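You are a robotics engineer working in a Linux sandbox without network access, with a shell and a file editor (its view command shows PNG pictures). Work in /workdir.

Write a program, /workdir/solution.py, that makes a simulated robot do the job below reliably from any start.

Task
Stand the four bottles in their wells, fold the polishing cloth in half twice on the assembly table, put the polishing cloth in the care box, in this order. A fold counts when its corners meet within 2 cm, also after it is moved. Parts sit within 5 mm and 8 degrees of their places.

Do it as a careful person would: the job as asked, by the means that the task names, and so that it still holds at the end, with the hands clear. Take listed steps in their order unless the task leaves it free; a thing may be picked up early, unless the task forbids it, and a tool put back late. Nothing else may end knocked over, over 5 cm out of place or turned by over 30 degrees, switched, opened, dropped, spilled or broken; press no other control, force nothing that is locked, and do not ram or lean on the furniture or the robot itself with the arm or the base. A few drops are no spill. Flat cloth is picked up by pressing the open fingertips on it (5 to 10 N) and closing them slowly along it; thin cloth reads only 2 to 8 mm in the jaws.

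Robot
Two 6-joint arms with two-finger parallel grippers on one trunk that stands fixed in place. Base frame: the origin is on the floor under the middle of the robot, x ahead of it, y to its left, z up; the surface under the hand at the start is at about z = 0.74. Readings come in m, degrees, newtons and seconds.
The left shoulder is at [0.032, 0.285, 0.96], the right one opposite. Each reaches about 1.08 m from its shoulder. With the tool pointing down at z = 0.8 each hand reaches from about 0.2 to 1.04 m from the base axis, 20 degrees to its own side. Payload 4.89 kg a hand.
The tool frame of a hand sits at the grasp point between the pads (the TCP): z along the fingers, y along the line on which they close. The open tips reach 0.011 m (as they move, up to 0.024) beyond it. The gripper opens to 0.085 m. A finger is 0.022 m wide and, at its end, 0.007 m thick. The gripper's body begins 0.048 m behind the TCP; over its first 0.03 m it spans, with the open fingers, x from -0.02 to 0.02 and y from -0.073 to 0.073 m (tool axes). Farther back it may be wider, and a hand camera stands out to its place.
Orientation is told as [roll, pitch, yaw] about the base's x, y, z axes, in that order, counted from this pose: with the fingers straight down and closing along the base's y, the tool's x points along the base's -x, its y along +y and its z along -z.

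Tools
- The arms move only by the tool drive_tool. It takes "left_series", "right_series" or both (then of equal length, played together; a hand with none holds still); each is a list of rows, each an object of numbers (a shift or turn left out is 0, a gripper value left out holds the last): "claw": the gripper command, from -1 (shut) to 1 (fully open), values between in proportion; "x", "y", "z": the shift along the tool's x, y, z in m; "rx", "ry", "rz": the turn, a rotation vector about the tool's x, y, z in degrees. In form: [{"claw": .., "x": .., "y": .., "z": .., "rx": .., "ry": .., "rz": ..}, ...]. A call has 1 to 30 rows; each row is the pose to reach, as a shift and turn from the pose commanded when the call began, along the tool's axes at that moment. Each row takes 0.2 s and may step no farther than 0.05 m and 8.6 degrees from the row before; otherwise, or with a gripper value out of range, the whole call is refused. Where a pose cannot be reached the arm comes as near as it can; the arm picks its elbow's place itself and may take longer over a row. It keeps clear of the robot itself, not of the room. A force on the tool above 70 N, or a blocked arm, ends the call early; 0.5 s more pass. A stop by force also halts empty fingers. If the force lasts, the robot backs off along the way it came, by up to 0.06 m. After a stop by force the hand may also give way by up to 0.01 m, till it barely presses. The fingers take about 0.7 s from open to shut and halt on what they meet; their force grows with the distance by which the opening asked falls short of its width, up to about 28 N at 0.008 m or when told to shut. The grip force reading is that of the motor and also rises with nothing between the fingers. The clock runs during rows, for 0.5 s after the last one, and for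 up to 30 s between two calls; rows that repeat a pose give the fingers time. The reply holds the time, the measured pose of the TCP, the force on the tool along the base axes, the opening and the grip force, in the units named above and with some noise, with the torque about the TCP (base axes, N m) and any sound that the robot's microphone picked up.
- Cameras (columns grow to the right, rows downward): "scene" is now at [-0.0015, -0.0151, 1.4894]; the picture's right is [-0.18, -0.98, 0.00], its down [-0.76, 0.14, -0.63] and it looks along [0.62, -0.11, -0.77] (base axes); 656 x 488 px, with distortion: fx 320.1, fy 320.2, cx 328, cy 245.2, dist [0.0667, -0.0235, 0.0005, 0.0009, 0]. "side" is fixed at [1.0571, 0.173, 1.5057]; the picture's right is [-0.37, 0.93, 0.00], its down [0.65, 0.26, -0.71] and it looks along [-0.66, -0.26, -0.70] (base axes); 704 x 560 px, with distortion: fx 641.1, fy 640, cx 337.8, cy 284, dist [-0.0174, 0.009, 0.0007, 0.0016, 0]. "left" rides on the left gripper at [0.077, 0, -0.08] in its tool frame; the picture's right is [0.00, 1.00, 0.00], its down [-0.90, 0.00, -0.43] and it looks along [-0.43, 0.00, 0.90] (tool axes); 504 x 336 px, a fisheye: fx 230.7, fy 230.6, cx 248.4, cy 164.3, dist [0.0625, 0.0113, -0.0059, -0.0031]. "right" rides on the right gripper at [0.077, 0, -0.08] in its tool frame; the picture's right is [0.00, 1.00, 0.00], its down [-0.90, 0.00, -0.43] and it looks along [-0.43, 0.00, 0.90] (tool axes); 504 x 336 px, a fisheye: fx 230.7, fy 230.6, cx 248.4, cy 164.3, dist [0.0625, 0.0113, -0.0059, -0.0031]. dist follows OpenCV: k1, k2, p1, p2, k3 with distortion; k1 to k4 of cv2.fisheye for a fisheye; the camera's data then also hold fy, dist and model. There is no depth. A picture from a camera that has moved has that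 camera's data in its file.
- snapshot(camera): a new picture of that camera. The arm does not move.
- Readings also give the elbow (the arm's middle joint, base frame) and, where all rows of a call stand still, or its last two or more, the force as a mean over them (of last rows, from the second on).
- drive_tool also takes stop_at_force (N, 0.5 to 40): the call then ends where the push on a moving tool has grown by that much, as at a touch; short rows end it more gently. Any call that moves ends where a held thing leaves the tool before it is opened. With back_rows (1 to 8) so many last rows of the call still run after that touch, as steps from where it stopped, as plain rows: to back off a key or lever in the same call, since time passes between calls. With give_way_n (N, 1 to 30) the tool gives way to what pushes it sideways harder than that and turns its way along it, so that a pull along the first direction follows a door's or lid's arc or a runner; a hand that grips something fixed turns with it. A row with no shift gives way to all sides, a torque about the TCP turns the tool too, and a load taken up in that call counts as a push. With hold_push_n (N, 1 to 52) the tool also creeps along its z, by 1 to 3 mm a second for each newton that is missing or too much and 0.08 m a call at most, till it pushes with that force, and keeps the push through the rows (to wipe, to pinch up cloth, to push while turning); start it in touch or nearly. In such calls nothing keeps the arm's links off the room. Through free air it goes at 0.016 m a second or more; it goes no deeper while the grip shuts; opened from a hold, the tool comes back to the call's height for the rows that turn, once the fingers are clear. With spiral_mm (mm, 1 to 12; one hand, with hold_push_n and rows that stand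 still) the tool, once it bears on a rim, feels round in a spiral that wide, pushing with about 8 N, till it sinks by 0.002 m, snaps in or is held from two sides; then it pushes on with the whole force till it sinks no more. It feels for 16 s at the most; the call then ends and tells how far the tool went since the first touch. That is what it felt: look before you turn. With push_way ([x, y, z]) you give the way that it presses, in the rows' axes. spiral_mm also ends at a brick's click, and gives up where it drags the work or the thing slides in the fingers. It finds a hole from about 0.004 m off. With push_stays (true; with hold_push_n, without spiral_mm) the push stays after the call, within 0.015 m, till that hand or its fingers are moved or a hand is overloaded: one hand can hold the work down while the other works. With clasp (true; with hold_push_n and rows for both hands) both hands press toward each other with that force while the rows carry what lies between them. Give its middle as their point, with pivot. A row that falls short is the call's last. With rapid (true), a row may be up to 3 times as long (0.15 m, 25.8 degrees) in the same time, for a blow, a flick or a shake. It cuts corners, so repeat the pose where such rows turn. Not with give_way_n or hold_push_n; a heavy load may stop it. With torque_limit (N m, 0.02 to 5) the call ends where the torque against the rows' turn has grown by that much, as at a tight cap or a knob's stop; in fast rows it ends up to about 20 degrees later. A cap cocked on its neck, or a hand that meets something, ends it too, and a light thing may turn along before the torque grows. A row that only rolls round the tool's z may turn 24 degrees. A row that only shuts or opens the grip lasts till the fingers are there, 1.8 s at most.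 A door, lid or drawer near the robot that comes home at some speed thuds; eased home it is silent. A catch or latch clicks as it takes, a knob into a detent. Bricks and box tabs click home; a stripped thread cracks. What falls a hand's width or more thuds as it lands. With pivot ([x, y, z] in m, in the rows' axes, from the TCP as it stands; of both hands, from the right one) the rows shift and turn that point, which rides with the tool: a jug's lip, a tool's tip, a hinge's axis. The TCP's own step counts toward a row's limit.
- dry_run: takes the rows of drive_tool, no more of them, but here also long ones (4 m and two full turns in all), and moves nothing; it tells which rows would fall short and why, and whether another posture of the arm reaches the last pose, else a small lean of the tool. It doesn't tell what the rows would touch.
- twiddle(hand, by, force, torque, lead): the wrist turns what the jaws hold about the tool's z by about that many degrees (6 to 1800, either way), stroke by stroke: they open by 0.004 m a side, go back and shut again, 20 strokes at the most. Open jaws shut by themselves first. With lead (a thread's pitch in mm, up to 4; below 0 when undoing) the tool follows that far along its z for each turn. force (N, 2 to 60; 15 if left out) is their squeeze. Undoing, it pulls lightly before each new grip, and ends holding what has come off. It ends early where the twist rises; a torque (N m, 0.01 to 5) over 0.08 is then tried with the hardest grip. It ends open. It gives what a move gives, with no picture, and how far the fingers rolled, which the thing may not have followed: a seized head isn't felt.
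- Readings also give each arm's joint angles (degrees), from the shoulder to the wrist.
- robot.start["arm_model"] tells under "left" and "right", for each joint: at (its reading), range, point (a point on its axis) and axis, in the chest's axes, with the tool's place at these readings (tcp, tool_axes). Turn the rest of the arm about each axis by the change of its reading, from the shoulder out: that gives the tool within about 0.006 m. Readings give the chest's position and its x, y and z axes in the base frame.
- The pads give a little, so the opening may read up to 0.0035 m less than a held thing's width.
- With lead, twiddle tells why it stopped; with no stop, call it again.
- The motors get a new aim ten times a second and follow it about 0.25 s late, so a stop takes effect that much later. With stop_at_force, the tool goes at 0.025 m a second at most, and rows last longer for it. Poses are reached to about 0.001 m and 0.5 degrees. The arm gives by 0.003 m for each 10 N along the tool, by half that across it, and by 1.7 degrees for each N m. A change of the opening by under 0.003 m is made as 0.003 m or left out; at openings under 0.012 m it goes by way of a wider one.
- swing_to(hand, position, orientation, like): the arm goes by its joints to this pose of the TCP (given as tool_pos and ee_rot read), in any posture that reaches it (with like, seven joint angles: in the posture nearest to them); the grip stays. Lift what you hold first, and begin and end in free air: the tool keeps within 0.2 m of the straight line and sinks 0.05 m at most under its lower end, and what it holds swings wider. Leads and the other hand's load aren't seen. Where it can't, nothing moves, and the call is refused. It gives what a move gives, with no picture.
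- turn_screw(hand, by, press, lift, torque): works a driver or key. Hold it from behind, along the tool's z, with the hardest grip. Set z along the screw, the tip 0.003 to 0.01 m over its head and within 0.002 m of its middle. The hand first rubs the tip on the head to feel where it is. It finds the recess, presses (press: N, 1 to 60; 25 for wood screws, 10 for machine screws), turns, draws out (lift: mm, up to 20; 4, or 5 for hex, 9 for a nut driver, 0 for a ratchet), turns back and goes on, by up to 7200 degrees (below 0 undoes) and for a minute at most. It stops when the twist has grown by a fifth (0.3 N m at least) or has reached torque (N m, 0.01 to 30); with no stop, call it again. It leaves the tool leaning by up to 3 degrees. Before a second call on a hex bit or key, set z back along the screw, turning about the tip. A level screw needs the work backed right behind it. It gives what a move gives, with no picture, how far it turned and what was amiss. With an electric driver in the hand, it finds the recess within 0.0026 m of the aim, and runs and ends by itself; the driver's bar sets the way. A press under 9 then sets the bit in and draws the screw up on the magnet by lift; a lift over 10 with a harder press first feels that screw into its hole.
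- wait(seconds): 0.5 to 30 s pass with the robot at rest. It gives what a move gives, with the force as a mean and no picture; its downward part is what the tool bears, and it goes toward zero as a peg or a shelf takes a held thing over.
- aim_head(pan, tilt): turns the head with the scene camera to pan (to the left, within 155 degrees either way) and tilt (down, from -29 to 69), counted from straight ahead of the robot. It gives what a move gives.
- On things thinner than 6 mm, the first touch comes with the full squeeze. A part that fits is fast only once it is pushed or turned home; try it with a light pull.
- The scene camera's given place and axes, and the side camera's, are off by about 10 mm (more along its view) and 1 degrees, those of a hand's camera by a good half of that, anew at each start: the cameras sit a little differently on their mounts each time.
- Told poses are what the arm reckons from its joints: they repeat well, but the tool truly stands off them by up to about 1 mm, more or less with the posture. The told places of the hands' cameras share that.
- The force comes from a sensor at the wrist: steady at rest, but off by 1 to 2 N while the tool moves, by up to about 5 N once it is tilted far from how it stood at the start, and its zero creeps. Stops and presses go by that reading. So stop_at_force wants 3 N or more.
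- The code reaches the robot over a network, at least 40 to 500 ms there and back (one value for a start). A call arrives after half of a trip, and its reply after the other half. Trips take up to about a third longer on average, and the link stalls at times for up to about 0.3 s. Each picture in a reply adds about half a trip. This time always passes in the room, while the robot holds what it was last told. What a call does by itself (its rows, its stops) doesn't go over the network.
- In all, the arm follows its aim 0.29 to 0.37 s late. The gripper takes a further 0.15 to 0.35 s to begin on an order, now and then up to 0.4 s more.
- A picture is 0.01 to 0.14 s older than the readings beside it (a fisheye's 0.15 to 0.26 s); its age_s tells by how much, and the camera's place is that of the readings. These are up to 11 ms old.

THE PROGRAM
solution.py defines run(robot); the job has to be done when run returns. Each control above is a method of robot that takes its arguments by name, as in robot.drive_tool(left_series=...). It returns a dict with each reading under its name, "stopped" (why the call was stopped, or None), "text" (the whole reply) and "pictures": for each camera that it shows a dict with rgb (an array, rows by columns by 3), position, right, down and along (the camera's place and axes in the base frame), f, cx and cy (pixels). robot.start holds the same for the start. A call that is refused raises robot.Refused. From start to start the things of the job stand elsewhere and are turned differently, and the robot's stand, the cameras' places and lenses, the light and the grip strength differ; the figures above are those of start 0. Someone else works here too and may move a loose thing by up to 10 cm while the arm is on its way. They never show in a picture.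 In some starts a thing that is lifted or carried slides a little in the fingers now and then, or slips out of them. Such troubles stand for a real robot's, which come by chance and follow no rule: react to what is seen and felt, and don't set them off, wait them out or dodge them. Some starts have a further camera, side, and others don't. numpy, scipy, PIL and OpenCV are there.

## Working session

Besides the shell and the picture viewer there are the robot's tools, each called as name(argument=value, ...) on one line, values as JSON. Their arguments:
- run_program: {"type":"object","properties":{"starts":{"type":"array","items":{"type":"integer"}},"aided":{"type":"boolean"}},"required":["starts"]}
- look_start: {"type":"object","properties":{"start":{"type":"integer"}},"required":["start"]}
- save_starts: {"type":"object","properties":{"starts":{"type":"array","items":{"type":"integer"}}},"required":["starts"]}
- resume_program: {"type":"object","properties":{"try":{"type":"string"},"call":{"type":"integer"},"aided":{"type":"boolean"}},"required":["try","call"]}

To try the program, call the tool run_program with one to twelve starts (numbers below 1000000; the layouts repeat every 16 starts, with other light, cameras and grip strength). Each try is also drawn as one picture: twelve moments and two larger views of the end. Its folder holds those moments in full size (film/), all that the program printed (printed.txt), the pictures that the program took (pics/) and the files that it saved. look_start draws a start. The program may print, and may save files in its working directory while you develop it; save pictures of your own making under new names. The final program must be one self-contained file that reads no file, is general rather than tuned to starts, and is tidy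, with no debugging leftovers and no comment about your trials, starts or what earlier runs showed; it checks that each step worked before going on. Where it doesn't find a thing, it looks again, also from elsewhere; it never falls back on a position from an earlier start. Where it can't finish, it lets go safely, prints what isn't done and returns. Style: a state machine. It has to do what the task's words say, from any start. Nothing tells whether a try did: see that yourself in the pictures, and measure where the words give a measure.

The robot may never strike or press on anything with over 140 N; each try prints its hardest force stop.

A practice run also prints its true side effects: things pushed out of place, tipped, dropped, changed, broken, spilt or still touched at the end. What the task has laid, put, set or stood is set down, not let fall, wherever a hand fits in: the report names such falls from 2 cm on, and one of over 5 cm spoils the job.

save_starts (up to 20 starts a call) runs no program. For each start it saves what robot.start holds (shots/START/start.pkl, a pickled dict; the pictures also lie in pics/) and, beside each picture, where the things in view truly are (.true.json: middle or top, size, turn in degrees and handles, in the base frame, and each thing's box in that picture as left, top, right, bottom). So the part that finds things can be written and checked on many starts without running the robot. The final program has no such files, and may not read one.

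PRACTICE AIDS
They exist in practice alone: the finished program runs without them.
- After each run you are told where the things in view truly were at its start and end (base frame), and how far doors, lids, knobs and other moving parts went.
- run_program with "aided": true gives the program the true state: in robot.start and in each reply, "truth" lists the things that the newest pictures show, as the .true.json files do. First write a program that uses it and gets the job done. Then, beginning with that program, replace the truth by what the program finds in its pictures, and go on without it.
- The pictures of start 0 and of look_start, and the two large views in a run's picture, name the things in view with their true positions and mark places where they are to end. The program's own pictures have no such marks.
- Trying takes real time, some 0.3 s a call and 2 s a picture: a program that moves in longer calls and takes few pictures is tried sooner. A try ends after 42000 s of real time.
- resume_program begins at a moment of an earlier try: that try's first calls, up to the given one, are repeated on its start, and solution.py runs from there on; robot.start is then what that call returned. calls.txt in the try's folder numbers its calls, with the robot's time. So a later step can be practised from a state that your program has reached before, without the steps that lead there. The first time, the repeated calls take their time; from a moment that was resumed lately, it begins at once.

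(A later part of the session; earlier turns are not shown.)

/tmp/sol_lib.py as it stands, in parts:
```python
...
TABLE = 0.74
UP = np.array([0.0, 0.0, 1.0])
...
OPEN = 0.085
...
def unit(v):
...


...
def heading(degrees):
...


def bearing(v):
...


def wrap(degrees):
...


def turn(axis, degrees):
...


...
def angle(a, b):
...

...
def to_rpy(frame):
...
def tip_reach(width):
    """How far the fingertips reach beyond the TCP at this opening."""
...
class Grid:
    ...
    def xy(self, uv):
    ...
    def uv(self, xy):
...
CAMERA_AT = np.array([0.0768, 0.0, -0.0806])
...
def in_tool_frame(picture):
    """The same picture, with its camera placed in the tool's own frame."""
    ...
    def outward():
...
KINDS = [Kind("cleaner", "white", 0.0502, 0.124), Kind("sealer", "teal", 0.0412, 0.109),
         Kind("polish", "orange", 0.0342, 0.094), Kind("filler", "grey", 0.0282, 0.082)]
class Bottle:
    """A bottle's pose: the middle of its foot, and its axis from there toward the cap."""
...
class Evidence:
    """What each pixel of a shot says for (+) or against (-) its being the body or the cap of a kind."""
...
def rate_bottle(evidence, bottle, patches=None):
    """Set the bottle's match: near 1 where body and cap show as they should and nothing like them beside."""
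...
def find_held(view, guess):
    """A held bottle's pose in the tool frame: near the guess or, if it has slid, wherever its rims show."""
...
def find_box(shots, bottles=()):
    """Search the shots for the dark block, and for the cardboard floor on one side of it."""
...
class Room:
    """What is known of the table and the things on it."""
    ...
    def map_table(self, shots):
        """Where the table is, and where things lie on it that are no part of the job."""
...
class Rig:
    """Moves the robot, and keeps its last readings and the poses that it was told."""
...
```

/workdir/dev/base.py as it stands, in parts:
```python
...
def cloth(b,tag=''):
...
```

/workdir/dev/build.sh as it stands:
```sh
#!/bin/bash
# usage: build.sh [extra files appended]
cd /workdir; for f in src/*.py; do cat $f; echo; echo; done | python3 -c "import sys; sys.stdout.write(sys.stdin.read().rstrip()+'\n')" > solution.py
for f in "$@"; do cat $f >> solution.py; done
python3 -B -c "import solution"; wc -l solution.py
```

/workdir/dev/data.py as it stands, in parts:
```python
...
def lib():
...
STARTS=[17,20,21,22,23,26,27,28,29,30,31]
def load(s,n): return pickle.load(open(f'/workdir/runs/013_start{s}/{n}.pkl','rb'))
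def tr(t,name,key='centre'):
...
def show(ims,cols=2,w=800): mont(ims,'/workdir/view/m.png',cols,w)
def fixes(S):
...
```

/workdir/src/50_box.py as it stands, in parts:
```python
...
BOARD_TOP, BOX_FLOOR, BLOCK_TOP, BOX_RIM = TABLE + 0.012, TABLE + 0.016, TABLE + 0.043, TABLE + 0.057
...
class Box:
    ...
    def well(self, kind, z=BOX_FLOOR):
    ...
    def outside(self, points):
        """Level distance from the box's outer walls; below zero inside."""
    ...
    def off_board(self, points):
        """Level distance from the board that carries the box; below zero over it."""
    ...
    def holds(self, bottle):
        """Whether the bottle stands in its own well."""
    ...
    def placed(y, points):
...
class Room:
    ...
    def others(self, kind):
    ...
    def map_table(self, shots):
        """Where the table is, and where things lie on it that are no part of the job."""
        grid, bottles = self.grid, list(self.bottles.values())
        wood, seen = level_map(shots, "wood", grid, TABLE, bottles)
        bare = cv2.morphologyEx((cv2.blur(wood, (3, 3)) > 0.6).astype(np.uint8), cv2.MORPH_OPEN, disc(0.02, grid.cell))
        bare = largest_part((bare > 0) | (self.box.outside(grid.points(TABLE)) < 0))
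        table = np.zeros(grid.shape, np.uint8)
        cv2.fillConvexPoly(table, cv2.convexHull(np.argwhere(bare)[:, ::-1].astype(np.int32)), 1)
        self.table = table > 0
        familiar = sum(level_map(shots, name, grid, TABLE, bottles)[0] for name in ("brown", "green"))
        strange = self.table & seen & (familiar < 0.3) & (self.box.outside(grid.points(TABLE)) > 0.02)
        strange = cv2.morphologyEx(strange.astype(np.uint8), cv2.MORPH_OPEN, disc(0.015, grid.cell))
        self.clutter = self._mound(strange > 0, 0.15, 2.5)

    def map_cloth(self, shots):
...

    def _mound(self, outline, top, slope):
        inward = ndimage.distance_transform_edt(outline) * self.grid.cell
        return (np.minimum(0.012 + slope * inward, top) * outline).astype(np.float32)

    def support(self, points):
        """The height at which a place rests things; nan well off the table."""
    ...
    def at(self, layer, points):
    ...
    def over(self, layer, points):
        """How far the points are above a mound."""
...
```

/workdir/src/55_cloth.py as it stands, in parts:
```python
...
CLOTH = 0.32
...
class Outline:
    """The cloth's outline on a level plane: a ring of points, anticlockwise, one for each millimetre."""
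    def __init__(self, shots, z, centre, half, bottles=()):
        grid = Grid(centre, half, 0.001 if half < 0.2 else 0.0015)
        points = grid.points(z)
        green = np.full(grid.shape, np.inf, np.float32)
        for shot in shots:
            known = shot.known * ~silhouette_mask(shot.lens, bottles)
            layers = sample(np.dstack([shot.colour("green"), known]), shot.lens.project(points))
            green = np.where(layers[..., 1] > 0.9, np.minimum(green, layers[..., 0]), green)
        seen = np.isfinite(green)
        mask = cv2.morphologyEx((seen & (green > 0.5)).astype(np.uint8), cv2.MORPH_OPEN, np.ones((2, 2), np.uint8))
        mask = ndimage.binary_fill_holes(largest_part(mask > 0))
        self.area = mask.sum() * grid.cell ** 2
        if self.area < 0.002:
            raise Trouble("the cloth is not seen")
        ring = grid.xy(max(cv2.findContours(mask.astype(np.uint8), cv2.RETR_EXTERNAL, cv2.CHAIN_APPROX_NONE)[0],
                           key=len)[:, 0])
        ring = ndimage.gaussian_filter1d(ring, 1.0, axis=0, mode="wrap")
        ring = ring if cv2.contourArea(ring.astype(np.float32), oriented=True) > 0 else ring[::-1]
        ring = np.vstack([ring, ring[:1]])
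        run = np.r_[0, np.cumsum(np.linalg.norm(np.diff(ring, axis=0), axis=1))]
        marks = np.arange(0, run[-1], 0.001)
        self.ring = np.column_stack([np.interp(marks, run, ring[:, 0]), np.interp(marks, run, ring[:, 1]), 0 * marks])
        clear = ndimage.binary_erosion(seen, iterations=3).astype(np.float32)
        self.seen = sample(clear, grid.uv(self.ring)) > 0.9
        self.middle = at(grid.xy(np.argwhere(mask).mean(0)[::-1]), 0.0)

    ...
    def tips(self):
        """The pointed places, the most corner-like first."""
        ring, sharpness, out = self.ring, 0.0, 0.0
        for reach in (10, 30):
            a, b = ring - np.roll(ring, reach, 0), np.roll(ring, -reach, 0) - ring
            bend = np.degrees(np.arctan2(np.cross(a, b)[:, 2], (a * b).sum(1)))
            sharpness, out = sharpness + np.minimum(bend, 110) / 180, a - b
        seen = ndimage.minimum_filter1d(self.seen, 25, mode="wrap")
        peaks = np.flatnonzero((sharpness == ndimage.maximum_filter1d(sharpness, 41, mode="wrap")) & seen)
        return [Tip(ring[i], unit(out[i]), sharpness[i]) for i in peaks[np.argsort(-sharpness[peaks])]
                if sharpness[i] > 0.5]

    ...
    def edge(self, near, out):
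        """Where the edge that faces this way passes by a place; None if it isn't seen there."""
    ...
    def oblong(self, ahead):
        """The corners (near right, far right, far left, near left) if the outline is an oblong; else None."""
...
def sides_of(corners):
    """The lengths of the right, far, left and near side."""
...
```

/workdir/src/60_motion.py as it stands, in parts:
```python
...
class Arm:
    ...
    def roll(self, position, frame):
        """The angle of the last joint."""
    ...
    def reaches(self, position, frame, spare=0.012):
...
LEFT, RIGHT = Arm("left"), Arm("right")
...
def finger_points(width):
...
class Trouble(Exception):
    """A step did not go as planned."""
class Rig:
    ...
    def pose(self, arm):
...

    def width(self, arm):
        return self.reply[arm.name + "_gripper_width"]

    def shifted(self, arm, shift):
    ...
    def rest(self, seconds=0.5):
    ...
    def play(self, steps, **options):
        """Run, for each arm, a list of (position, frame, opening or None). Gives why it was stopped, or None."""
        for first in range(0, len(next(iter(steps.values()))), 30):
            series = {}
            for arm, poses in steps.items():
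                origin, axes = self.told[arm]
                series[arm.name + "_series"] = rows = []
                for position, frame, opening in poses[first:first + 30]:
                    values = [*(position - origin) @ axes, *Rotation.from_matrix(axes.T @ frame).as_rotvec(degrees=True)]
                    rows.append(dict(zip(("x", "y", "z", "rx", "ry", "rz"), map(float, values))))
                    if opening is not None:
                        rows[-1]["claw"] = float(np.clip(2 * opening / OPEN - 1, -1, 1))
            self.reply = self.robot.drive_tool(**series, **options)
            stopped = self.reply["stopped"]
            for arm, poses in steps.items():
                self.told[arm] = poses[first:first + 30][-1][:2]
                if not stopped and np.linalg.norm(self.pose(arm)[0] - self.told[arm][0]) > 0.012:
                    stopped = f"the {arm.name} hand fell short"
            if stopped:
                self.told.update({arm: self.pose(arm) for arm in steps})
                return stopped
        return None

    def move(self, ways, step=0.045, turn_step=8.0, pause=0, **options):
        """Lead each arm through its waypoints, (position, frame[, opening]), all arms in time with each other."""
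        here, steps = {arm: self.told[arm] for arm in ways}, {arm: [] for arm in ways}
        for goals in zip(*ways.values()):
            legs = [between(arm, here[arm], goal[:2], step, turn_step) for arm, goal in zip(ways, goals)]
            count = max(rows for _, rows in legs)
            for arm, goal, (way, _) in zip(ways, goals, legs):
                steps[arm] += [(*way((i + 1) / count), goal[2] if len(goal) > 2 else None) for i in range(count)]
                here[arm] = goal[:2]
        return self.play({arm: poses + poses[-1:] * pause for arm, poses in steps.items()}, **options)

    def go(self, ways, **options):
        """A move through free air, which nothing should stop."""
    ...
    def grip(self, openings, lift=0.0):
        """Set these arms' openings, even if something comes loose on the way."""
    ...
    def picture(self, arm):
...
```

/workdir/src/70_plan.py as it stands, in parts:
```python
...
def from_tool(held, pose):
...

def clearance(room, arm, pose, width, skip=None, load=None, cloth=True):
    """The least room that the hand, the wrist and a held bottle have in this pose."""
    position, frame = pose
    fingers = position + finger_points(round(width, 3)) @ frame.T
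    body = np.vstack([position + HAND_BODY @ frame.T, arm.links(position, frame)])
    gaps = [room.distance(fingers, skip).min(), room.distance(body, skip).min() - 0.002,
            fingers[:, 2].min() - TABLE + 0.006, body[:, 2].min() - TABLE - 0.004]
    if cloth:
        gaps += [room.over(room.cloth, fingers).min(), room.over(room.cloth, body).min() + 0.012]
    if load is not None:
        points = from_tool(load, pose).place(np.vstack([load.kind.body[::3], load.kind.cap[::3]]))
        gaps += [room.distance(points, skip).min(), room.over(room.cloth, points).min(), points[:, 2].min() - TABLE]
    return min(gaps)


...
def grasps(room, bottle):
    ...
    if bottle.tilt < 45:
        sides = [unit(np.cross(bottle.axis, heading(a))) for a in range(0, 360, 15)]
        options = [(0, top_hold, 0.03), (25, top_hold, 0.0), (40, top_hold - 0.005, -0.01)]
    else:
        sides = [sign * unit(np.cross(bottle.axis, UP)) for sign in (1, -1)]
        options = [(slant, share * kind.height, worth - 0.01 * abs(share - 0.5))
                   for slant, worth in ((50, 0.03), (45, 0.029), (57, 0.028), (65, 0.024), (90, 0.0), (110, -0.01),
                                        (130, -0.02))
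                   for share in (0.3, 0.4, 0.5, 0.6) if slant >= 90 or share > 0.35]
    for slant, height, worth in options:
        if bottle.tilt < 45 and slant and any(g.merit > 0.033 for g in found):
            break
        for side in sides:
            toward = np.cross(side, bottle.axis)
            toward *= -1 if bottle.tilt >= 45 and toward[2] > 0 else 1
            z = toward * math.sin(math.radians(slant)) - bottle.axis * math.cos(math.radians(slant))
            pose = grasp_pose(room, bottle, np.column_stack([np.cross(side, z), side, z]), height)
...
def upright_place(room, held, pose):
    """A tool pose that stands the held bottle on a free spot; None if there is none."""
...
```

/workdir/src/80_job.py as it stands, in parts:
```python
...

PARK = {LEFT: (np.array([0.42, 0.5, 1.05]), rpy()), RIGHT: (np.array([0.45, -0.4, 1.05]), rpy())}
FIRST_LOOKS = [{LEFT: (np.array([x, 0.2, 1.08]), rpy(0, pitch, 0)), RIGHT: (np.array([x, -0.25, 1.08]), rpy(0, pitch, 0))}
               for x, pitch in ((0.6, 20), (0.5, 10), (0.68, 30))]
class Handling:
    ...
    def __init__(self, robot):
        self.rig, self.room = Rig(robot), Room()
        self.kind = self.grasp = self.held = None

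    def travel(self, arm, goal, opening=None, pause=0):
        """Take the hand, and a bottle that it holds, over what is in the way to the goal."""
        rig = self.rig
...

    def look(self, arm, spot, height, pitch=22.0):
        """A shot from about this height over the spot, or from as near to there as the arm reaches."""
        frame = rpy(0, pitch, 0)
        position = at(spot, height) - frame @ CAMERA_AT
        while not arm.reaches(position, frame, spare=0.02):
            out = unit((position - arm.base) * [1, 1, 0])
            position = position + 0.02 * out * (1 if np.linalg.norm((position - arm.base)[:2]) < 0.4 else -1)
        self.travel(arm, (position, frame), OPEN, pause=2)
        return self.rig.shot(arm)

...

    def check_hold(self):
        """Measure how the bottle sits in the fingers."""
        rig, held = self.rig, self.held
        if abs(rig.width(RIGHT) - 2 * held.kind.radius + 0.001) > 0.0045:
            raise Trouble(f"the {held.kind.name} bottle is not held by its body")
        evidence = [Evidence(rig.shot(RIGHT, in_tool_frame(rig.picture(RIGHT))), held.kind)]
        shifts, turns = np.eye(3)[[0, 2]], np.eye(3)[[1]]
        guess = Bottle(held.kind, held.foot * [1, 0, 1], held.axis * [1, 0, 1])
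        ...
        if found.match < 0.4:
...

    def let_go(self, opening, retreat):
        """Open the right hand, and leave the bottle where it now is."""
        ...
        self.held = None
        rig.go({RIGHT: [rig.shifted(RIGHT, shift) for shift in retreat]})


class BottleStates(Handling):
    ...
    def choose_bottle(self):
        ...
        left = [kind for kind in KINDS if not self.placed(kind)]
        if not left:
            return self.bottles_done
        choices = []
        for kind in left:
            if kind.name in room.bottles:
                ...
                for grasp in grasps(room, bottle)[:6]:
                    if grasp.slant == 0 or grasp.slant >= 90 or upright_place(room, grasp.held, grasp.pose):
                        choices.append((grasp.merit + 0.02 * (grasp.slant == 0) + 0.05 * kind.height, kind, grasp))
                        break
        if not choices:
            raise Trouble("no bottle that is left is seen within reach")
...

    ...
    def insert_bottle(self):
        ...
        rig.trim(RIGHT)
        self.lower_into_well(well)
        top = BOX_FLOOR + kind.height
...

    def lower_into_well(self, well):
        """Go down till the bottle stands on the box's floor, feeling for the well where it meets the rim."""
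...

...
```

```bash
cd /workdir; cat > src/75_clothplan.py <<'E'
# ---------------------------------------------------------------- planning with the cloth

AHEAD, LEFTWARD = heading(0), heading(90)
TIP_OPENING = 0.046
# The cloth's depth and width after no, one and two folds.
SHAPES = [(0.314, 0.318), (0.158, 0.32), (0.165, 0.158)]


class Pinch:
    """How an edge of so many layers is pinched, and where it is let go when it has been laid over."""

    def __init__(self, width, lean, inset, thickness, beyond, height):
        self.width, self.lean, self.inset, self.thickness = width, lean, inset, thickness
        self.beyond, self.height = beyond, height


PINCHES = [Pinch(width=0.036, lean=6, inset=0.047, thickness=(0.0015, 0.009), beyond=0.033, height=0.040),
           Pinch(width=0.048, lean=8, inset=0.075, thickness=(0.005, 0.016), beyond=0.036, height=0.048),
           Pinch(width=0.048, lean=13, inset=0.065, thickness=(0.011, 0.028), beyond=0.031, height=0.043)]


def folds_of(corners):
    """The number of folds that fits an oblong of this size; None if none does."""
    for folds, shape in enumerate(SHAPES):
        if corners is not None and np.abs(sides_of(corners) - 2 * list(shape)).max() < 0.024:
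            return folds
    return None


def down_frame(camera):
    """The fingers straight down, with the camera on this side."""
    x = unit(camera * [1, 1, 0])
    return np.column_stack([x, np.cross(x, UP), -UP])


def edge_pose(point, out, camera, pinch):
    """The pose that sets one fingertip on the table just outside an edge, and the other on the cloth."""
    along = np.cross(UP, out)
    cos, sin, reach = *heading(pinch.lean)[:2], tip_reach(pinch.width)
    position = at(point + out * (0.005 - pinch.width / 2 * cos + reach * sin),
                  TABLE + reach * cos + (pinch.width / 2 + 0.007) * sin - 0.004)
    return position, turn(along, pinch.lean) @ down_frame(along * np.sign(along @ camera))


def tip_pose(room, arm, tip, outward):
    """The pose in which the arm pinches a tip and can then turn it outward; None if there is none."""
    spot = tip.point - 0.018 * tip.out
    floor = room.support(spot + finger_points(TIP_OPENING)[:, [1]] * np.cross(UP, tip.out))
    position = at(spot, np.nan_to_num(floor, nan=TABLE).max() + tip_reach(TIP_OPENING) - 0.001)
    for swing in (0, 10, -10, 20, -20, 30, -30):
        frame = down_frame(turn(UP, swing) @ tip.out)
        twist = arm.roll(position, frame) - arm.roll(position, down_frame(outward))
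        if arm.reaches(position, frame) and arm.reaches(position + 0.1 * UP, frame, 0.004) and abs(twist) < 150 \
                and clearance(room, arm, (position + 0.006 * UP, frame), TIP_OPENING, cloth=False) > 0.002:
            return position, frame
    return None


def choose_tips(room, outline):
    """A tip for each hand: the two that are most likely to be the ends of one edge of the cloth."""
    tips, best = outline.tips()[:7], (2.2, None)
    for a in tips:
        for b in tips:
            span = np.linalg.norm(a.point - b.point)
            side = unit(a.point - b.point)
            merit = min(a.sharpness, 1.05) + min(b.sharpness, 1.05) + 3 * span + 0.1 * side[1] + 0.02 * (a.point + b.point)[0]
            if 0.15 < span < CLOTH + 0.012 and side[1] > -0.1 and merit > best[0]:
                poses = {LEFT: tip_pose(room, LEFT, a, LEFTWARD), RIGHT: tip_pose(room, RIGHT, b, -LEFTWARD)}
                if None not in poses.values() and np.linalg.norm(poses[LEFT][0] - poses[RIGHT][0]) > 0.15:
                    best = merit, {LEFT: a, RIGHT: b}
    return best[1]


def folding_place(room):
    """The middle of a bare part of the table where the open cloth lies well within both arms' reach."""
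    points = room.grid.points(TABLE)
    bare = room.table & (room.clutter == 0) & (room.board.off_board(points) > 0.012) & (room.box.outside(points) > 0.06)
    roomy = ndimage.minimum_filter(bare, int((CLOTH + 0.07) / room.grid.cell), mode="constant")
    if not roomy.any():
        raise Trouble("no room on the table to spread the cloth")
    spots = points[roomy]
    return spots[np.argmin(np.linalg.norm(spots - [0.6, 0.04, TABLE], axis=1))] * [1, 1, 0]
E
cat > src/85_clothjob.py <<'E'
class ClothStates(BottleStates):

    def find_cloth(self):
        """Look over the whole table for the cloth."""
        rig, room = self.rig, self.room
        for looks in FIRST_LOOKS:
            self.glide(looks, OPEN)
            room.map_cloth([rig.shot(arm) for arm in looks])
            if room.cloth_middle() is not None:
                self.cloth_at = room.cloth_middle()
                return self.inspect_cloth
        raise Trouble("the cloth is not seen")

    def look_at_cloth(self):
        """Both hands look down on the cloth, each from its own side."""
        rig, room = self.rig, self.room
        for _ in range(3):
            self.glide({arm: within_reach(arm, at(self.cloth_at + 0.1 * side, 0.99), down_frame(side))
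                        for arm, side in SIDES.items()}, OPEN)
            outline = Outline([rig.shot(arm) for arm in SIDES], TABLE + 0.004, self.cloth_at, 0.36, room.others(None))
            aimed, self.cloth_at = self.cloth_at, outline.middle
            if np.linalg.norm(outline.middle - aimed) < 0.04:
                break
        return outline

    def inspect_cloth(self):
        """Judge from the cloth's outline what is to be done with it next."""
        room = self.room
        self.outline = self.look_at_cloth()
        self.corners = self.outline.oblong(AHEAD)
        folds = folds_of(self.corners)
        on_table = (room.support(self.outline.ring) == TABLE).mean() > 0.97
        if on_table and folds in (0, self.folds) and self.fold_is_true(folds):
            self.folds = folds
            return (self.first_fold, self.second_fold, self.check_box)[folds]
        self.folds, self.lower = 0, []
        return self.spread_cloth

    def fold_is_true(self, folds):
        """Whether, by the outline, the corners just laid over meet those that were seen beneath them."""
        lower, self.lower, errors = self.lower, [], [0.0]
        for corner, toward in lower:
            offsets = self.corners - corner
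            near = np.argmin(np.linalg.norm(offsets, axis=1))
            spine = max((offsets[near - 1], offsets[(near + 1) % 4]), key=lambda offset: offset @ toward)
            errors.append(np.linalg.norm(offsets[near]))
            errors.append(2 * (spine @ toward - SHAPES[folds][folds - 1]) if folds else 0.0)
        self.errors = errors
        return max(errors) < 0.03

    def pinch(self, poses, newtons):
        """Press the open fingertips down at these poses and close them. Gives what each hand then holds."""
        rig = self.rig
        idle = {arm: rig.force(arm)[2] for arm in poses}
        rig.go({arm: [(position + 0.016 * UP, frame)] for arm, (position, frame) in poses.items()})
        rig.move({arm: [pose] for arm, pose in poses.items()}, step=0.008)
        for _ in range(4):
            excess = {arm: rig.force(arm)[2] - idle[arm] - newtons for arm in poses}
            if max(map(abs, excess.values())) < 2.5:
                break
            rig.move({arm: [rig.shifted(arm, np.clip(excess[arm] / 2500, -0.002, 0.008) * UP)] for arm in poses})
        self.pinching = list(poses)
        rig.grip({arm: 0.0 for arm in poses}, lift=0.0012)
        return {arm: rig.width(arm) for arm in poses}

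    def carry(self, ways, **options):
        """Move hands that hold the cloth, and check that they still do."""
        self.rig.go(ways, **options)
        if min(self.rig.width(arm) for arm in ways) < 0.0012:
            raise Trouble("the cloth has left the fingers")

    def release(self, opening, rise=0.0):
        rig, arms = self.rig, self.pinching
        rig.grip({arm: opening for arm in arms}, lift=rise)
        self.pinching = []
        rig.go({arm: [rig.shifted(arm, 0.09 * UP)] for arm in arms})

    def pinch_tips(self, tips, outward):
        """Look at each tip from close by, then pinch it. False if the cloth no longer lies as it did."""
        rig, room = self.rig, self.room
        poses = {arm: tip_pose(room, arm, tip, outward[arm]) for arm, tip in tips.items()}
        self.glide({arm: (position + 0.075 * UP, frame) for arm, (position, frame) in poses.items()}, TIP_OPENING)
        for arm, tip in tips.items():
            floor = poses[arm][0][2] - tip_reach(TIP_OPENING)
            near = [t for t in Outline([rig.shot(arm)], floor + 0.007, tip.point, 0.15, room.others(None)).tips()
                    if np.linalg.norm(t.point - tip.point) < 0.025 and angle(t.out, tip.out) < 40]
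            poses[arm] = tip_pose(room, arm, near[0], outward[arm]) if near else None
            if poses[arm] is None:
                return False
        if min(self.pinch(poses, 4.0).values()) < 0.0012:
            raise Trouble("a tip of the cloth was missed")
        return True

    def spread_cloth(self):
        """Take two neighbouring corners, let the cloth hang from them, and draw it out flat on the table."""
        rig = self.rig
        tips = choose_tips(self.room, self.outline)
        if tips is None:
            return self.drag_cloth
        if not self.pinch_tips(tips, SIDES):
            return self.inspect_cloth
        place = folding_place(self.room)
        span = np.linalg.norm(rig.told[LEFT][0] - rig.told[RIGHT][0])
        start, rise = (rig.told[LEFT][0] + rig.told[RIGHT][0]) / 2, 0.1 * UP
        hang, swing = at(place - 0.24 * AHEAD, 1.09), wrap(90 - bearing(rig.told[LEFT][0] - rig.told[RIGHT][0]))
        ways = {}
        for arm, side in SIDES.items():
            position, frame = rig.told[arm]
            twist = wrap(bearing(side) - bearing(frame[:, 0]))
            ways[arm] = [(position + rise, frame)] + [
                (start + rise + (hang - start - rise) * [s, s, math.sqrt(s)] + turn(UP, s * swing) @ (position - start) * 0.98,
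                 turn(UP, s * twist) @ frame) for s in (0.25, 0.5, 0.75, 1.0)]
        self.carry(ways)
        taut = rig.move({arm: [(hang + (CLOTH / 2 - 0.005) * side, down_frame(side))] for arm, side in SIDES.items()},
                        step=0.005, stop_at_force=3)
        span = np.linalg.norm(rig.told[LEFT][0] - rig.told[RIGHT][0])
        self.span = span, taut
        self.carry({arm: [(at(place + x * AHEAD + span / 2 * side, z), down_frame(side)) for x, z in LAYING]
                    for arm, side in SIDES.items()})
        self.release(0.04, rise=0.004)
        self.cloth_at = place
        return self.inspect_cloth

    def drag_cloth(self):
        raise Trouble("drag")

    def pinch_edge(self, ends, out):
        """Pinch the edge that faces out, each arm near the corner given to it, with its camera toward that corner.

        Gives each arm's distance from its corner, or None if the cloth no longer lies as it did."""
        rig, pinch = self.rig, PINCHES[self.folds]
        self.glide({arm: (position + 0.045 * UP, frame) for arm, (corner, side) in ends.items()
                    for position, frame in [edge_pose(corner - pinch.inset * side, out, side, pinch)]}, pinch.width)
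        poses = {}
        for arm, (corner, side) in ends.items():
            outline = Outline([rig.shot(arm)], TABLE + 0.004 + 0.003 * self.folds, corner, 0.15)
            corner, blunt = outline.corner(corner, unit(out + side), 0.018)
            point = outline.edge(corner - pinch.inset * side, out) if blunt < 0.012 else None
            if point is None:
                return False
            poses[arm] = edge_pose(point, out, side, pinch)
        for width in self.pinch(poses, 7.0).values():
            if not pinch.thickness[0] < width < pinch.thickness[1]:
                raise Trouble("the fingers have not all the layers of the cloth's edge")
        return True

    def fold(self, hands, toward, aside):
        """Lay the edge that faces toward over the one opposite.

        Each hand has the corner that it carries, the corner that this is to meet, and the side that they are on."""
        rig, pinch = self.rig, PINCHES[self.folds]
        if not self.pinch_edge({arm: (upper, side) for arm, (upper, _, side) in hands.items()}, toward):
            return self.inspect_cloth
        starts = {arm: rig.told[arm][0] for arm in hands}

        def arc(arm, lower, marks):
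            side = hands[arm][2]
            end = lower + pinch.beyond * toward - pinch.inset * side + aside
            return [(at(starts[arm] + share * (end - starts[arm]), TABLE + z), down_frame(side)) for share, z in marks]

        self.carry({arm: arc(arm, hands[arm][1], [(0.06, 0.06), (0.25, 0.113), (0.5, 0.13)]) for arm in hands}, pause=2)
        lowers = {}
        for arm, (_, lower, side) in hands.items():
            outline = Outline([rig.shot(arm)], TABLE + 0.004 + 0.003 * self.folds, lower, 0.13)
            lowers[arm] = outline.corner(lower, unit(side - toward), 0.045)[0]
            if lowers[arm] is None:
                raise Trouble("the lower corner of the cloth is not seen")
        self.carry({arm: arc(arm, lowers[arm], [(0.75, 0.108), (0.93, 0.06), (1.0, pinch.height)]) for arm in hands})
        self.release(pinch.width + 0.023)
        self.folds += 1
        self.lower = [(lower, toward) for lower in lowers.values()]
        self.cloth_at = self.cloth_at - CLOTH / 4 * toward
        return self.inspect_cloth

    def first_fold(self):
        """Both hands bring the far edge onto the near one.

        The upper layer is set a little to the right, as it will be the inner one of the second fold."""
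        near_right, far_right, far_left, near_left = self.corners
        left = unit(far_left + near_left - far_right - near_right)
        return self.fold({LEFT: (far_left, near_left, left), RIGHT: (far_right, near_right, -left)},
                         np.cross(left, UP), -0.007 * left)

    def second_fold(self):
        """The left hand brings the left edge onto the right one."""
        near_right, _, _, near_left = self.corners
        left = unit(near_left - near_right)
        self.glide({RIGHT: PARK[RIGHT]})
        return self.fold({LEFT: (near_left, near_right, np.cross(UP, left))}, left, np.zeros(3))

    def check_box(self):
        """Before the cloth is taken up, see that the box and the bottles are where they were."""
        self.glide({LEFT: PARK[LEFT]})
        return self.stow_cloth if self.bottles_stand(self.look(RIGHT, self.room.box.point(-0.1, 0, 0), 1.1)) else self.survey

    def stow_cloth(self):
        """Pinch the folded cloth's near edge, let it hang, and lay it down on the floor of the box."""
        rig, box, pinch = self.rig, self.room.box, PINCHES[2]
        near_right, _, _, near_left = self.corners
        right = unit(near_right - near_left)
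        ahead = np.cross(UP, right)
        if not self.pinch_edge({RIGHT: (near_right, right)}, -ahead):
            return self.inspect_cloth
        start = rig.told[RIGHT][0]
        self.carry({RIGHT: [(at(start + x * ahead, TABLE + z), down_frame(right))
                            for x, z in ((0.02, 0.09), (0.07, 0.16), (0.07, 0.3))]})
        frame, aside = down_frame(-box.axes[:, 1]), (pinch.inset - CLOTH / 4) * box.axes[:, 1]
        path = [(box.floor + x * box.axes[:, 0] + aside + z * UP, frame) for x, z in (
            (0.056, 0.285), (0.056, 0.164), (0.041, 0.124), (-0.004, 0.079), (-0.044, 0.054), (-0.049, pinch.height))]
        self.carry({RIGHT: path[:2]})
        self.carry({RIGHT: path[2:]}, step=0.025)
        self.release(0.07)
        self.cloth_at = box.floor * [1, 1, 0]
        return self.check_result

    def check_result(self):
        """See that the cloth lies folded within the box, and the bottles still stand in their wells."""
        room = self.room
        shot = self.look(RIGHT, room.box.point(-0.12, 0, 0), 1.08)
        outline = Outline([shot], BOX_FLOOR + 0.015, self.cloth_at, 0.3, room.others(None))
        self.corners = outline.oblong(room.box.axes[:, 0])
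        self.stowed = room.box.outside(outline.ring).max() < 0 and folds_of(self.corners) == 2
        return self.finish
E
python3 - <<'E'
import re
p='/workdir/src/55_cloth.py'; s=open(p).read()
s=s.replace("sharpness + np.minimum(bend, 110) / 180, a - b","sharpness + np.minimum(bend, 100 + 0.1 * bend) / 180, a - b")
open(p,'w').write(s)
p='/workdir/src/75_clothplan.py'; s=open(p).read()
s=s.replace("TIP_OPENING = 0.046\n","""SIDES = {LEFT: LEFTWARD, RIGHT: -LEFTWARD}
TIP_OPENING = 0.046
# The hands' way as they draw the hanging cloth out: ahead of its later middle, and up.
LAYING = [(-0.235, 1.05), (-0.18, 0.975), (-0.07, 0.875), (0.06, 0.79), (0.115, 0.772)]
""")
open(p,'w').write(s)
p='/workdir/src/50_box.py'; s=open(p).read()
s=s.replace('''    def _mound(self''','''    def cloth_middle(self):
        cells = np.argwhere(self.cloth > 0)
        return at(self.grid.xy(cells.mean(0)[::-1]), 0.0) if len(cells) * self.grid.cell ** 2 > 0.004 else None

    def _mound(self''')
open(p,'w').write(s)
p='/workdir/src/70_plan.py'; s=open(p).read()
s=s.replace('''def clearance(room''','''def within_reach(arm, position, frame):
    """This pose or, if the arm doesn't reach it, the nearest one at its height that it does."""
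    out = (position - arm.base) * [1, 1, 0]
    for _ in range(30):
        if arm.reaches(position, frame, spare=0.02):
            break
        position = position + 0.02 * unit(out) * (1 if np.linalg.norm(out) < 0.4 else -1)
    return position, frame


def clearance(room''')
s=s.replace("for share in (0.3, 0.4, 0.5, 0.6) if slant >= 90 or share > 0.35]","for share in (0.3, 0.4, 0.5, 0.6, 0.69, 0.77)\n                   if (slant >= 90 or share > 0.35) and share * kind.height < kind.height - 0.024]")
open(p,'w').write(s)
p='/workdir/src/80_job.py'; s=open(p).read()
s=s.replace('''        self.kind = self.grasp = self.held = None
''','''        self.kind = self.grasp = self.held = None
        self.cloth_at = self.outline = self.corners = None
        self.folds, self.lower, self.pinching, self.stowed = 0, [], [], False
''')
s=s.replace('''        position = at(spot, height) - frame @ CAMERA_AT
        while not arm.reaches(position, frame, spare=0.02):
            out = unit((position - arm.base) * [1, 1, 0])
            position = position + 0.02 * out * (1 if np.linalg.norm((position - arm.base)[:2]) < 0.4 else -1)
        self.travel(arm, (position, frame), OPEN, pause=2)
''','''        self.glide({arm: within_reach(arm, at(spot, height) - frame @ CAMERA_AT, frame)}, OPEN)
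''')
s=s.replace('''    def look(self''','''    def glide(self, goals, opening=None):
        """Take empty hands high over the table to their goals, and let them come to rest."""
        rig = self.rig
        rig.go({arm: [(at(position, max(position[2], CRUISE)), frame, width)
                      for (position, frame), width in ((rig.told[arm], None), (goal, opening))] + [goal]
                for arm, goal in goals.items()}, pause=1)

    def look(self''')
s=s.replace("PARK = {","CRUISE = 0.94\nPARK = {")
s=s.replace(s[s.index("    def check_hold"):s.index("    def let_go")],'''    def bottles_stand(self, shot):
        """Whether the shot shows each bottle in its well."""
        room = self.room
        return all(self.placed(kind) and rate_bottle([Evidence(shot, kind, room.others(kind))],
                                                     Bottle(kind, room.box.well(kind), UP)).match > 0.3 for kind in KINDS)

    def check_hold(self):
        """See that the bottle is in the fingers and, if it has slid there, how it now sits."""
        rig, held = self.rig, self.held
        if abs(rig.width(RIGHT) - 2 * held.kind.radius + 0.001) > 0.0045:
            raise Trouble(f"the {held.kind.name} bottle is not held by its body")
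        found = self.found = find_held(rig.shot(RIGHT, in_tool_frame(rig.picture(RIGHT))), held)
        if found.match > 0.6 and (np.linalg.norm(found.foot - held.foot) > 0.005 or angle(found.axis, held.axis) > 3):
            self.held = found

''')
s=s.replace('''        if not left:
            return self.bottles_done
''','''        if not left:
            self.cloth_at = room.cloth_middle()
            return self.find_cloth if self.cloth_at is None else self.inspect_cloth
''')
s=s.replace('''                    if grasp.slant == 0 or grasp.slant >= 90 or upright_place(room, grasp.held, grasp.pose):
                        choices.append((grasp.merit + 0.02 * (grasp.slant == 0) + 0.05 * kind.height, kind, grasp))
                        break
''','''                    direct = grasp.slant == 0 or grasp.slant < 90 and upright_place(room, grasp.held, grasp.pose)
                    choices.append((grasp.merit + 0.02 * (grasp.slant == 0) + 0.03 * bool(direct) + 0.05 * kind.height,
                                    kind, grasp))
                    if direct:
                        break
''')
s=s.replace(s[s.index("    def lower_into_well"):],'''    def lower_into_well(self):
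        """Go down till the bottle stands on the box's floor; where it meets the rim, feel on which side."""
        rig = self.rig
        idle = rig.force(RIGHT), rig.moment(RIGHT)
        for attempt in range(6):
            foot = from_tool(self.held, rig.pose(RIGHT)).foot
            rig.move({RIGHT: [rig.shifted(RIGHT, (BOX_FLOOR - 0.006 - foot[2]) * UP)]}, step=0.005, stop_at_force=5)
            foot = from_tool(self.held, rig.pose(RIGHT)).foot
            if foot[2] < BOX_FLOOR + 0.005:
                return
            rig.move({RIGHT: [rig.shifted(RIGHT, -0.0025 * UP)]}, pause=2)
            force, moment = rig.force(RIGHT) - idle[0], rig.moment(RIGHT) - idle[1]
            lever = foot - rig.pose(RIGHT)[0]
            self.felt = force, moment - np.cross(lever, force)
            if force[2] > 2 and foot[2] < BLOCK_TOP - 0.012 and np.hypot(*force[:2]) < 0.3 * force[2]:
                return
            if foot[2] > BLOCK_TOP - 0.012 and force[2] > 2:
                away = unit(np.cross(moment - np.cross(lever, force), UP))
                rig.go({RIGHT: [rig.shifted(RIGHT, 0.006 * UP), rig.shifted(RIGHT, 0.006 * UP + 0.002 * away)]})
            else:
                rig.move({RIGHT: [rig.shifted(RIGHT, np.clip(force * [1, 1, 0] * 0.0002, -0.0015, 0.0015))]})
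        raise Trouble(f"the {self.kind.name} bottle does not go into its well")

    def check_well(self):
        """See from above that the bottle stands in its well."""
        room, kind = self.room, self.kind
        evidence = [Evidence(self.rig.shot(RIGHT), kind, room.others(kind))]
        room.bottles[kind.name] = rate_bottle(evidence, Bottle(kind, room.box.well(kind), UP))
        return self.choose_bottle if room.bottles[kind.name].match > 0.35 else self.survey
''')
s=s.replace("self.lower_into_well(well)","self.lower_into_well()")
s=s.replace("for shift in retreat]})","for shift in retreat]}, pause=1)")
open(p,'w').write(s)
p='/workdir/src/60_motion.py'; s=open(p).read()
s=s.replace('''    def width(self''','''    def moment(self, arm):
        return np.array(self.reply[arm.name + "_moment"])

    def width(self''')
s=s.replace('''            count = max(rows for _, rows in legs)
''','''            count = max(rows for _, rows in legs)
            if len(goals[0]) < 3 or goals[0][2] is None:
                count *= any(not np.allclose(a, b) for arm, goal in zip(ways, goals) for a, b in zip(here[arm], goal))
''')
s=s.replace('''        for first in range(0, len(next(iter(steps.values()))), 30):''','''        for first in range(0, len(next(iter(steps.values()))), 30):''')
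open(p,'w').write(s)
E
cat > src/99_run.py <<'E'
class Job(ClothStates):
    def finish(self):
        self.glide(PARK)
        return None

    def recover(self):
        rig = self.rig
        if self.pinching:
            return None
        if self.held is not None and rig.width(RIGHT) > 0.02:
            rig.move({RIGHT: [rig.shifted(RIGHT, 0.03 * UP)]})
            return self.set_bottle_down
        self.held = None
        rig.move({RIGHT: [(at(rig.told[RIGHT][0], max(0.95, rig.told[RIGHT][0][2])), rig.told[RIGHT][1])]})
        return self.survey


def run(robot):
    job = Job(robot)
    state, troubles = job.calibrate, 0
    for _ in range(60):
        try:
            state = state()
        except Trouble as trouble:
            print("trouble:", trouble)
            troubles += 1
            state = job.recover if troubles < 3 else None
        if state is None:
            break
E
```

```text
(no output)
```

```bash
cd /workdir; cat > dev/hooks.py <<'E'


# ======== dev hooks
import pickle, time, traceback
np.set_printoptions(precision=4, suppress=True, linewidth=250)
_N = [0]; _CALLS = [0]
def _truth(rig, name):
    for t in rig.reply.get('truth', []) or []:
        if t['name'].startswith(name): return t
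class _Spy:
    def __init__(s, r): s.r = r; s.start = r.start; s.Refused = r.Refused
    def __getattr__(s, n):
        f = getattr(s.r, n)
        def g(**k):
            _CALLS[0] += 1; return f(**k)
        return g
_init = Rig.__init__
Rig.__init__ = lambda self, robot: _init(self, _Spy(robot))
def _picture(self, arm):
    r = self.robot.snapshot(camera=arm.name); p = r['pictures'][arm.name]; _N[0] += 1
    if r.get('truth') is not None: self.reply['truth'] = r['truth']
    pickle.dump((p, r.get('truth'), {k: v for k, v in self.reply.items() if k not in ('pictures', 'arm_model')}, {a.name: f for a, f in self.fix.items()}, {a.name: f for a, f in self.tint.items()}), open('p%03d_%s.pkl' % (_N[0], arm.name), 'wb'))
    return p
Rig.picture = _picture
def _hands(rig, arms): return ' '.join('| %s %s F%s w%.4f' % (a.name[0], rig.pose(a)[0], rig.force(a), rig.width(a)) for a in arms)
_play = Rig.play
_VERB = [False]
def _dplay(self, steps, **o):
    s = _play(self, steps, **o)
    if s or o or _VERB[0]: print('      play', o, _hands(self, steps), (s or '')[:70])
    return s
Rig.play = _dplay
def _cloth(rig):
    t = _truth(rig, 'polishing cloth')
    if not t: return ''
    c = np.array(t['own_corners'])
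    return 'CLOTH %s open %.2f top %.3f' % (' '.join('(%.0f %.0f %.0f)' % tuple((p - [0, 0, 0.74]) * 1000) for p in c), t['lies_open'], t['top_z'])
_T0 = time.time()
def _wrap(cls, name, state):
    f = getattr(cls, name)
    @functools.wraps(f)
    def g(self, *a, **k):
        if state: print('[%5.0f real, t %5.1f, call %d, pic %d] %s %s' % (time.time() - _T0, self.rig.reply['time_s'], _CALLS[0], _N[0], name, self.kind.name if self.kind and 'bottle' in name else ''), flush=True)
        _VERB[0] = name == 'pinch'
        try: r = f(self, *a, **k)
        finally:
            _VERB[0] = False
            if name in ('pinch', 'carry', 'release'): print('    %s call %d pic %d' % (name, _CALLS[0], _N[0]), _hands(self.rig, self.pinching), _cloth(self.rig))
        if name == 'survey':
            print('   box', self.room.box.origin, '%.1f' % self.room.box.yaw, *['| %s %s t%.0f m%.2f' % (n, b.middle, b.tilt, b.match) for n, b in self.room.bottles.items()])
        if name == 'choose_bottle' and r.__name__ == 'take_bottle': print('   ', self.kind.name, 'slant', self.grasp.slant, 'merit %.3f w %.3f' % (self.grasp.merit, self.grasp.width), self.grasp.pose[0], to_rpy(self.grasp.pose[1]).round())
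        if name == 'check_hold':
            t = _truth(self.rig, self.kind.name + ' bottle'); b = from_tool(self.held, self.rig.pose(RIGHT)); fd = self.found
            print('    hold pic %d' % _N[0], 'found-planned', ((fd.foot - self.grasp.held.foot) * 1000).round(1), '%.1f deg m%.2f' % (angle(fd.axis, self.grasp.held.axis), fd.match), 'ADOPTED' if fd is self.held else '', 'w %.4f' % self.rig.width(RIGHT), ('err', ((b.middle - t['centre']) * 1000).round(1), t['tilt'], round(b.tilt, 1)) if t else '')
        if name == 'lower_into_well' and hasattr(self, 'felt'): print('    felt', self.felt); del self.felt
        if name == 'check_well': print('     m%.2f' % self.room.bottles[self.kind.name].match)
        if name in ('inspect_cloth', 'check_result'):
            print('    seen', None if self.corners is None else (' '.join('(%.0f %.0f)' % tuple(p[:2] * 1000) for p in self.corners), (sides_of(self.corners) * 1000).round()), 'area %.4f' % self.outline.area, 'errors', (np.array(getattr(self, 'errors', [])) * 1000).round(), 'stowed', self.stowed, _cloth(self.rig))
        if name == 'spread_cloth': print('    span', getattr(self, 'span', None))
        if name == 'fold': print('    lower', [(c[:2] * 1000).round() for c, _ in self.lower])
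        return r
    setattr(cls, name, g)
_HELP = ['check_hold', 'lower_into_well', 'pinch', 'carry', 'release', 'fold', 'look_at_cloth']
for _n in {n for c in Job.__mro__ if c not in (object, Handling) for n, v in vars(c).items() if callable(v) and not n.startswith('_') and v.__code__.co_argcount == 1} | set(_HELP):
    _wrap(Job, _n, _n not in _HELP)
E
cat > dev/nobottles.py <<'E'
def _skip(self):
    self.cloth_at = self.room.cloth_middle(); return self.inspect_cloth
Job.choose_bottle = _skip
Job.bottles_stand = lambda self, shot: True
E
dev/build.sh dev/hooks.py
cat > dev/t_cloth3.py <<'E'
import sys,json,time; sys.path.insert(0,'/workdir/dev')
from data import *
S=lib(); F=fixes(S)
for s in STARTS:
    room=S.Room(); sh=[shot(S,F,s,n) for n in('a_right','a_left')]
    room.box=room.board=S.find_box(sh); room.map_table(sh); room.map_cloth(sh)
    t=tr(load(s,'b_left')[1],'polishing cloth')
    o=S.Outline([shot(S,F,s,n) for n in ('b_left','c_left')],0.744,t['centre'],0.36)
    t0=time.time(); tips=S.choose_tips(room,o)
    print(s,room.cloth_middle(),S.folding_place(room),'box',room.box.origin[:2],'%.1fs'%(time.time()-t0),tips and [(((x.point-t['own_corners'][i])[:2]*1000).round(),round(S.bearing(x.out)),S.to_rpy(S.tip_pose(room,a,x,S.SIDES[a])[1])[2].round()) for (a,x),i in zip(tips.items(),(2,3))],o.oblong(S.AHEAD))
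E
python3 dev/t_cloth3.py
```

```text
2029 solution.py
17 [ 0.5595 -0.0616  0.    ] [0.605 0.05  0.   ] box [ 0.73  -0.488] 0.0s [(array([ 0., -5.]), 109, np.float64(-71.0)), (array([-5.,  1.]), -4, np.float64(176.0))] None
20 [0.6088 0.1704 0.    ] [0.6   0.275 0.   ] box [ 0.682 -0.288] 0.0s [(array([-1., -1.]), 101, np.float64(-79.0)), (array([-3.,  1.]), -9, np.float64(171.0))] None
21 [ 0.4537 -0.0316  0.    ] [0.6  0.04 0.  ] box [ 0.582 -0.484] 0.0s [(array([-1., -2.]), 94, np.float64(-86.0)), (array([-2.,  0.]), -22, np.float64(158.0))] None
22 [ 0.5571 -0.0453  0.    ] [0.6  0.04 0.  ] box [ 0.682 -0.436] 0.0s [(array([ 3., -4.]), 114, np.float64(-66.0)), (array([-4., -0.]), 7, np.float64(-173.0))] None
23 [ 0.5564 -0.0288  0.    ] [0.665 0.04  0.   ] box [ 0.634 -0.436] 0.0s [(array([ 3., -0.]), 122, np.float64(-58.0)), (array([-4.,  1.]), 3, np.float64(-177.0))] None
26 [ 0.6143 -0.0088  0.    ] [0.6  0.07 0.  ] box [ 0.678 -0.436] 0.0s [(array([-0., -4.]), 94, np.float64(-86.0)), (array([-4., -0.]), -21, np.float64(159.0))] None
27 [0.5265 0.1772 0.    ] [0.79  0.155 0.   ] box [ 0.634 -0.288] 0.0s [(array([ 0., -4.]), 93, np.float64(-87.0)), (array([-3.,  0.]), -22, np.float64(-172.0))] None
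28 [ 0.5181 -0.0588  0.    ] [0.63 0.04 0.  ] box [ 0.634 -0.436] 0.0s [(array([ 5., -0.]), 131, np.float64(-49.0)), (array([-1.,  1.]), 15, np.float64(-175.0))] None
29 [ 0.4545 -0.0368  0.    ] [0.6  0.08 0.  ] box [ 0.582 -0.484] 0.0s [(array([-2., -3.]), 98, np.float64(-82.0)), (array([-5.,  2.]), -22, np.float64(158.0))] None
30 [0.5686 0.1652 0.    ] [0.6   0.235 0.   ] box [ 0.63  -0.284] 0.0s [(array([-1., -3.]), 106, np.float64(-74.0)), (array([-5.,  0.]), -1, np.float64(179.0))] None
31 [0.6129 0.0397 0.    ] [0.6   0.165 0.   ] box [ 0.682 -0.384] 0.0s [(array([-1., -2.]), 88, np.float64(-92.0)), (array([-4.,  1.]), -33, np.float64(147.0))] None
```

```bash
cd /workdir; python3 - <<'E'
p='/workdir/src/50_box.py'; s=open(p).read()
s=s.replace("        self.table = table > 0\n","        self.table |= table > 0\n")
open(p,'w').write(s)
p='/workdir/src/85_clothjob.py'; s=open(p).read()
s=s.replace('''            room.map_cloth([rig.shot(arm) for arm in looks])
''','''            shots = [rig.shot(arm) for arm in looks]
            room.map_table(shots)
            room.map_cloth(shots)
''')
open(p,'w').write(s)
p='/workdir/src/80_job.py'; s=open(p).read()
s=s.replace('''            self.cloth_at = room.cloth_middle()
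            return self.find_cloth if self.cloth_at is None else self.inspect_cloth
''','''            return self.find_cloth
''')
open(p,'w').write(s)
E
cat > dev/nobottles.py <<'E'
Job.choose_bottle = lambda self: self.find_cloth
Job.bottles_stand = lambda self, shot: True
E
cat > dev/t_cloth3.py <<'E'
import sys,json,time; sys.path.insert(0,'/workdir/dev')
from data import *
S=lib(); F=fixes(S); ims=[]
for s in STARTS:
    room=S.Room(); sh=[shot(S,F,s,n) for n in('a_right','a_left')]
    room.box=room.board=S.find_box(sh); room.map_table(sh); room.map_cloth(sh)
    im=np.dstack([room.table*120,room.table*120+(room.cloth>0)*100,room.table*120+(room.clutter>0)*130]).astype(np.uint8)
    im[room.board.off_board(room.grid.points(0.))<0,0]=250
    p=S.folding_place(room); u=room.grid.uv(p).astype(int); cv2.rectangle(im,tuple(map(int,u-32)),tuple(map(int,u+32)),(255,255,255),1)
    ims.append(im[::-1,::-1].copy())
show(ims,3,600)
E
python3 dev/t_cloth3.py
```

```text
(no output)
```

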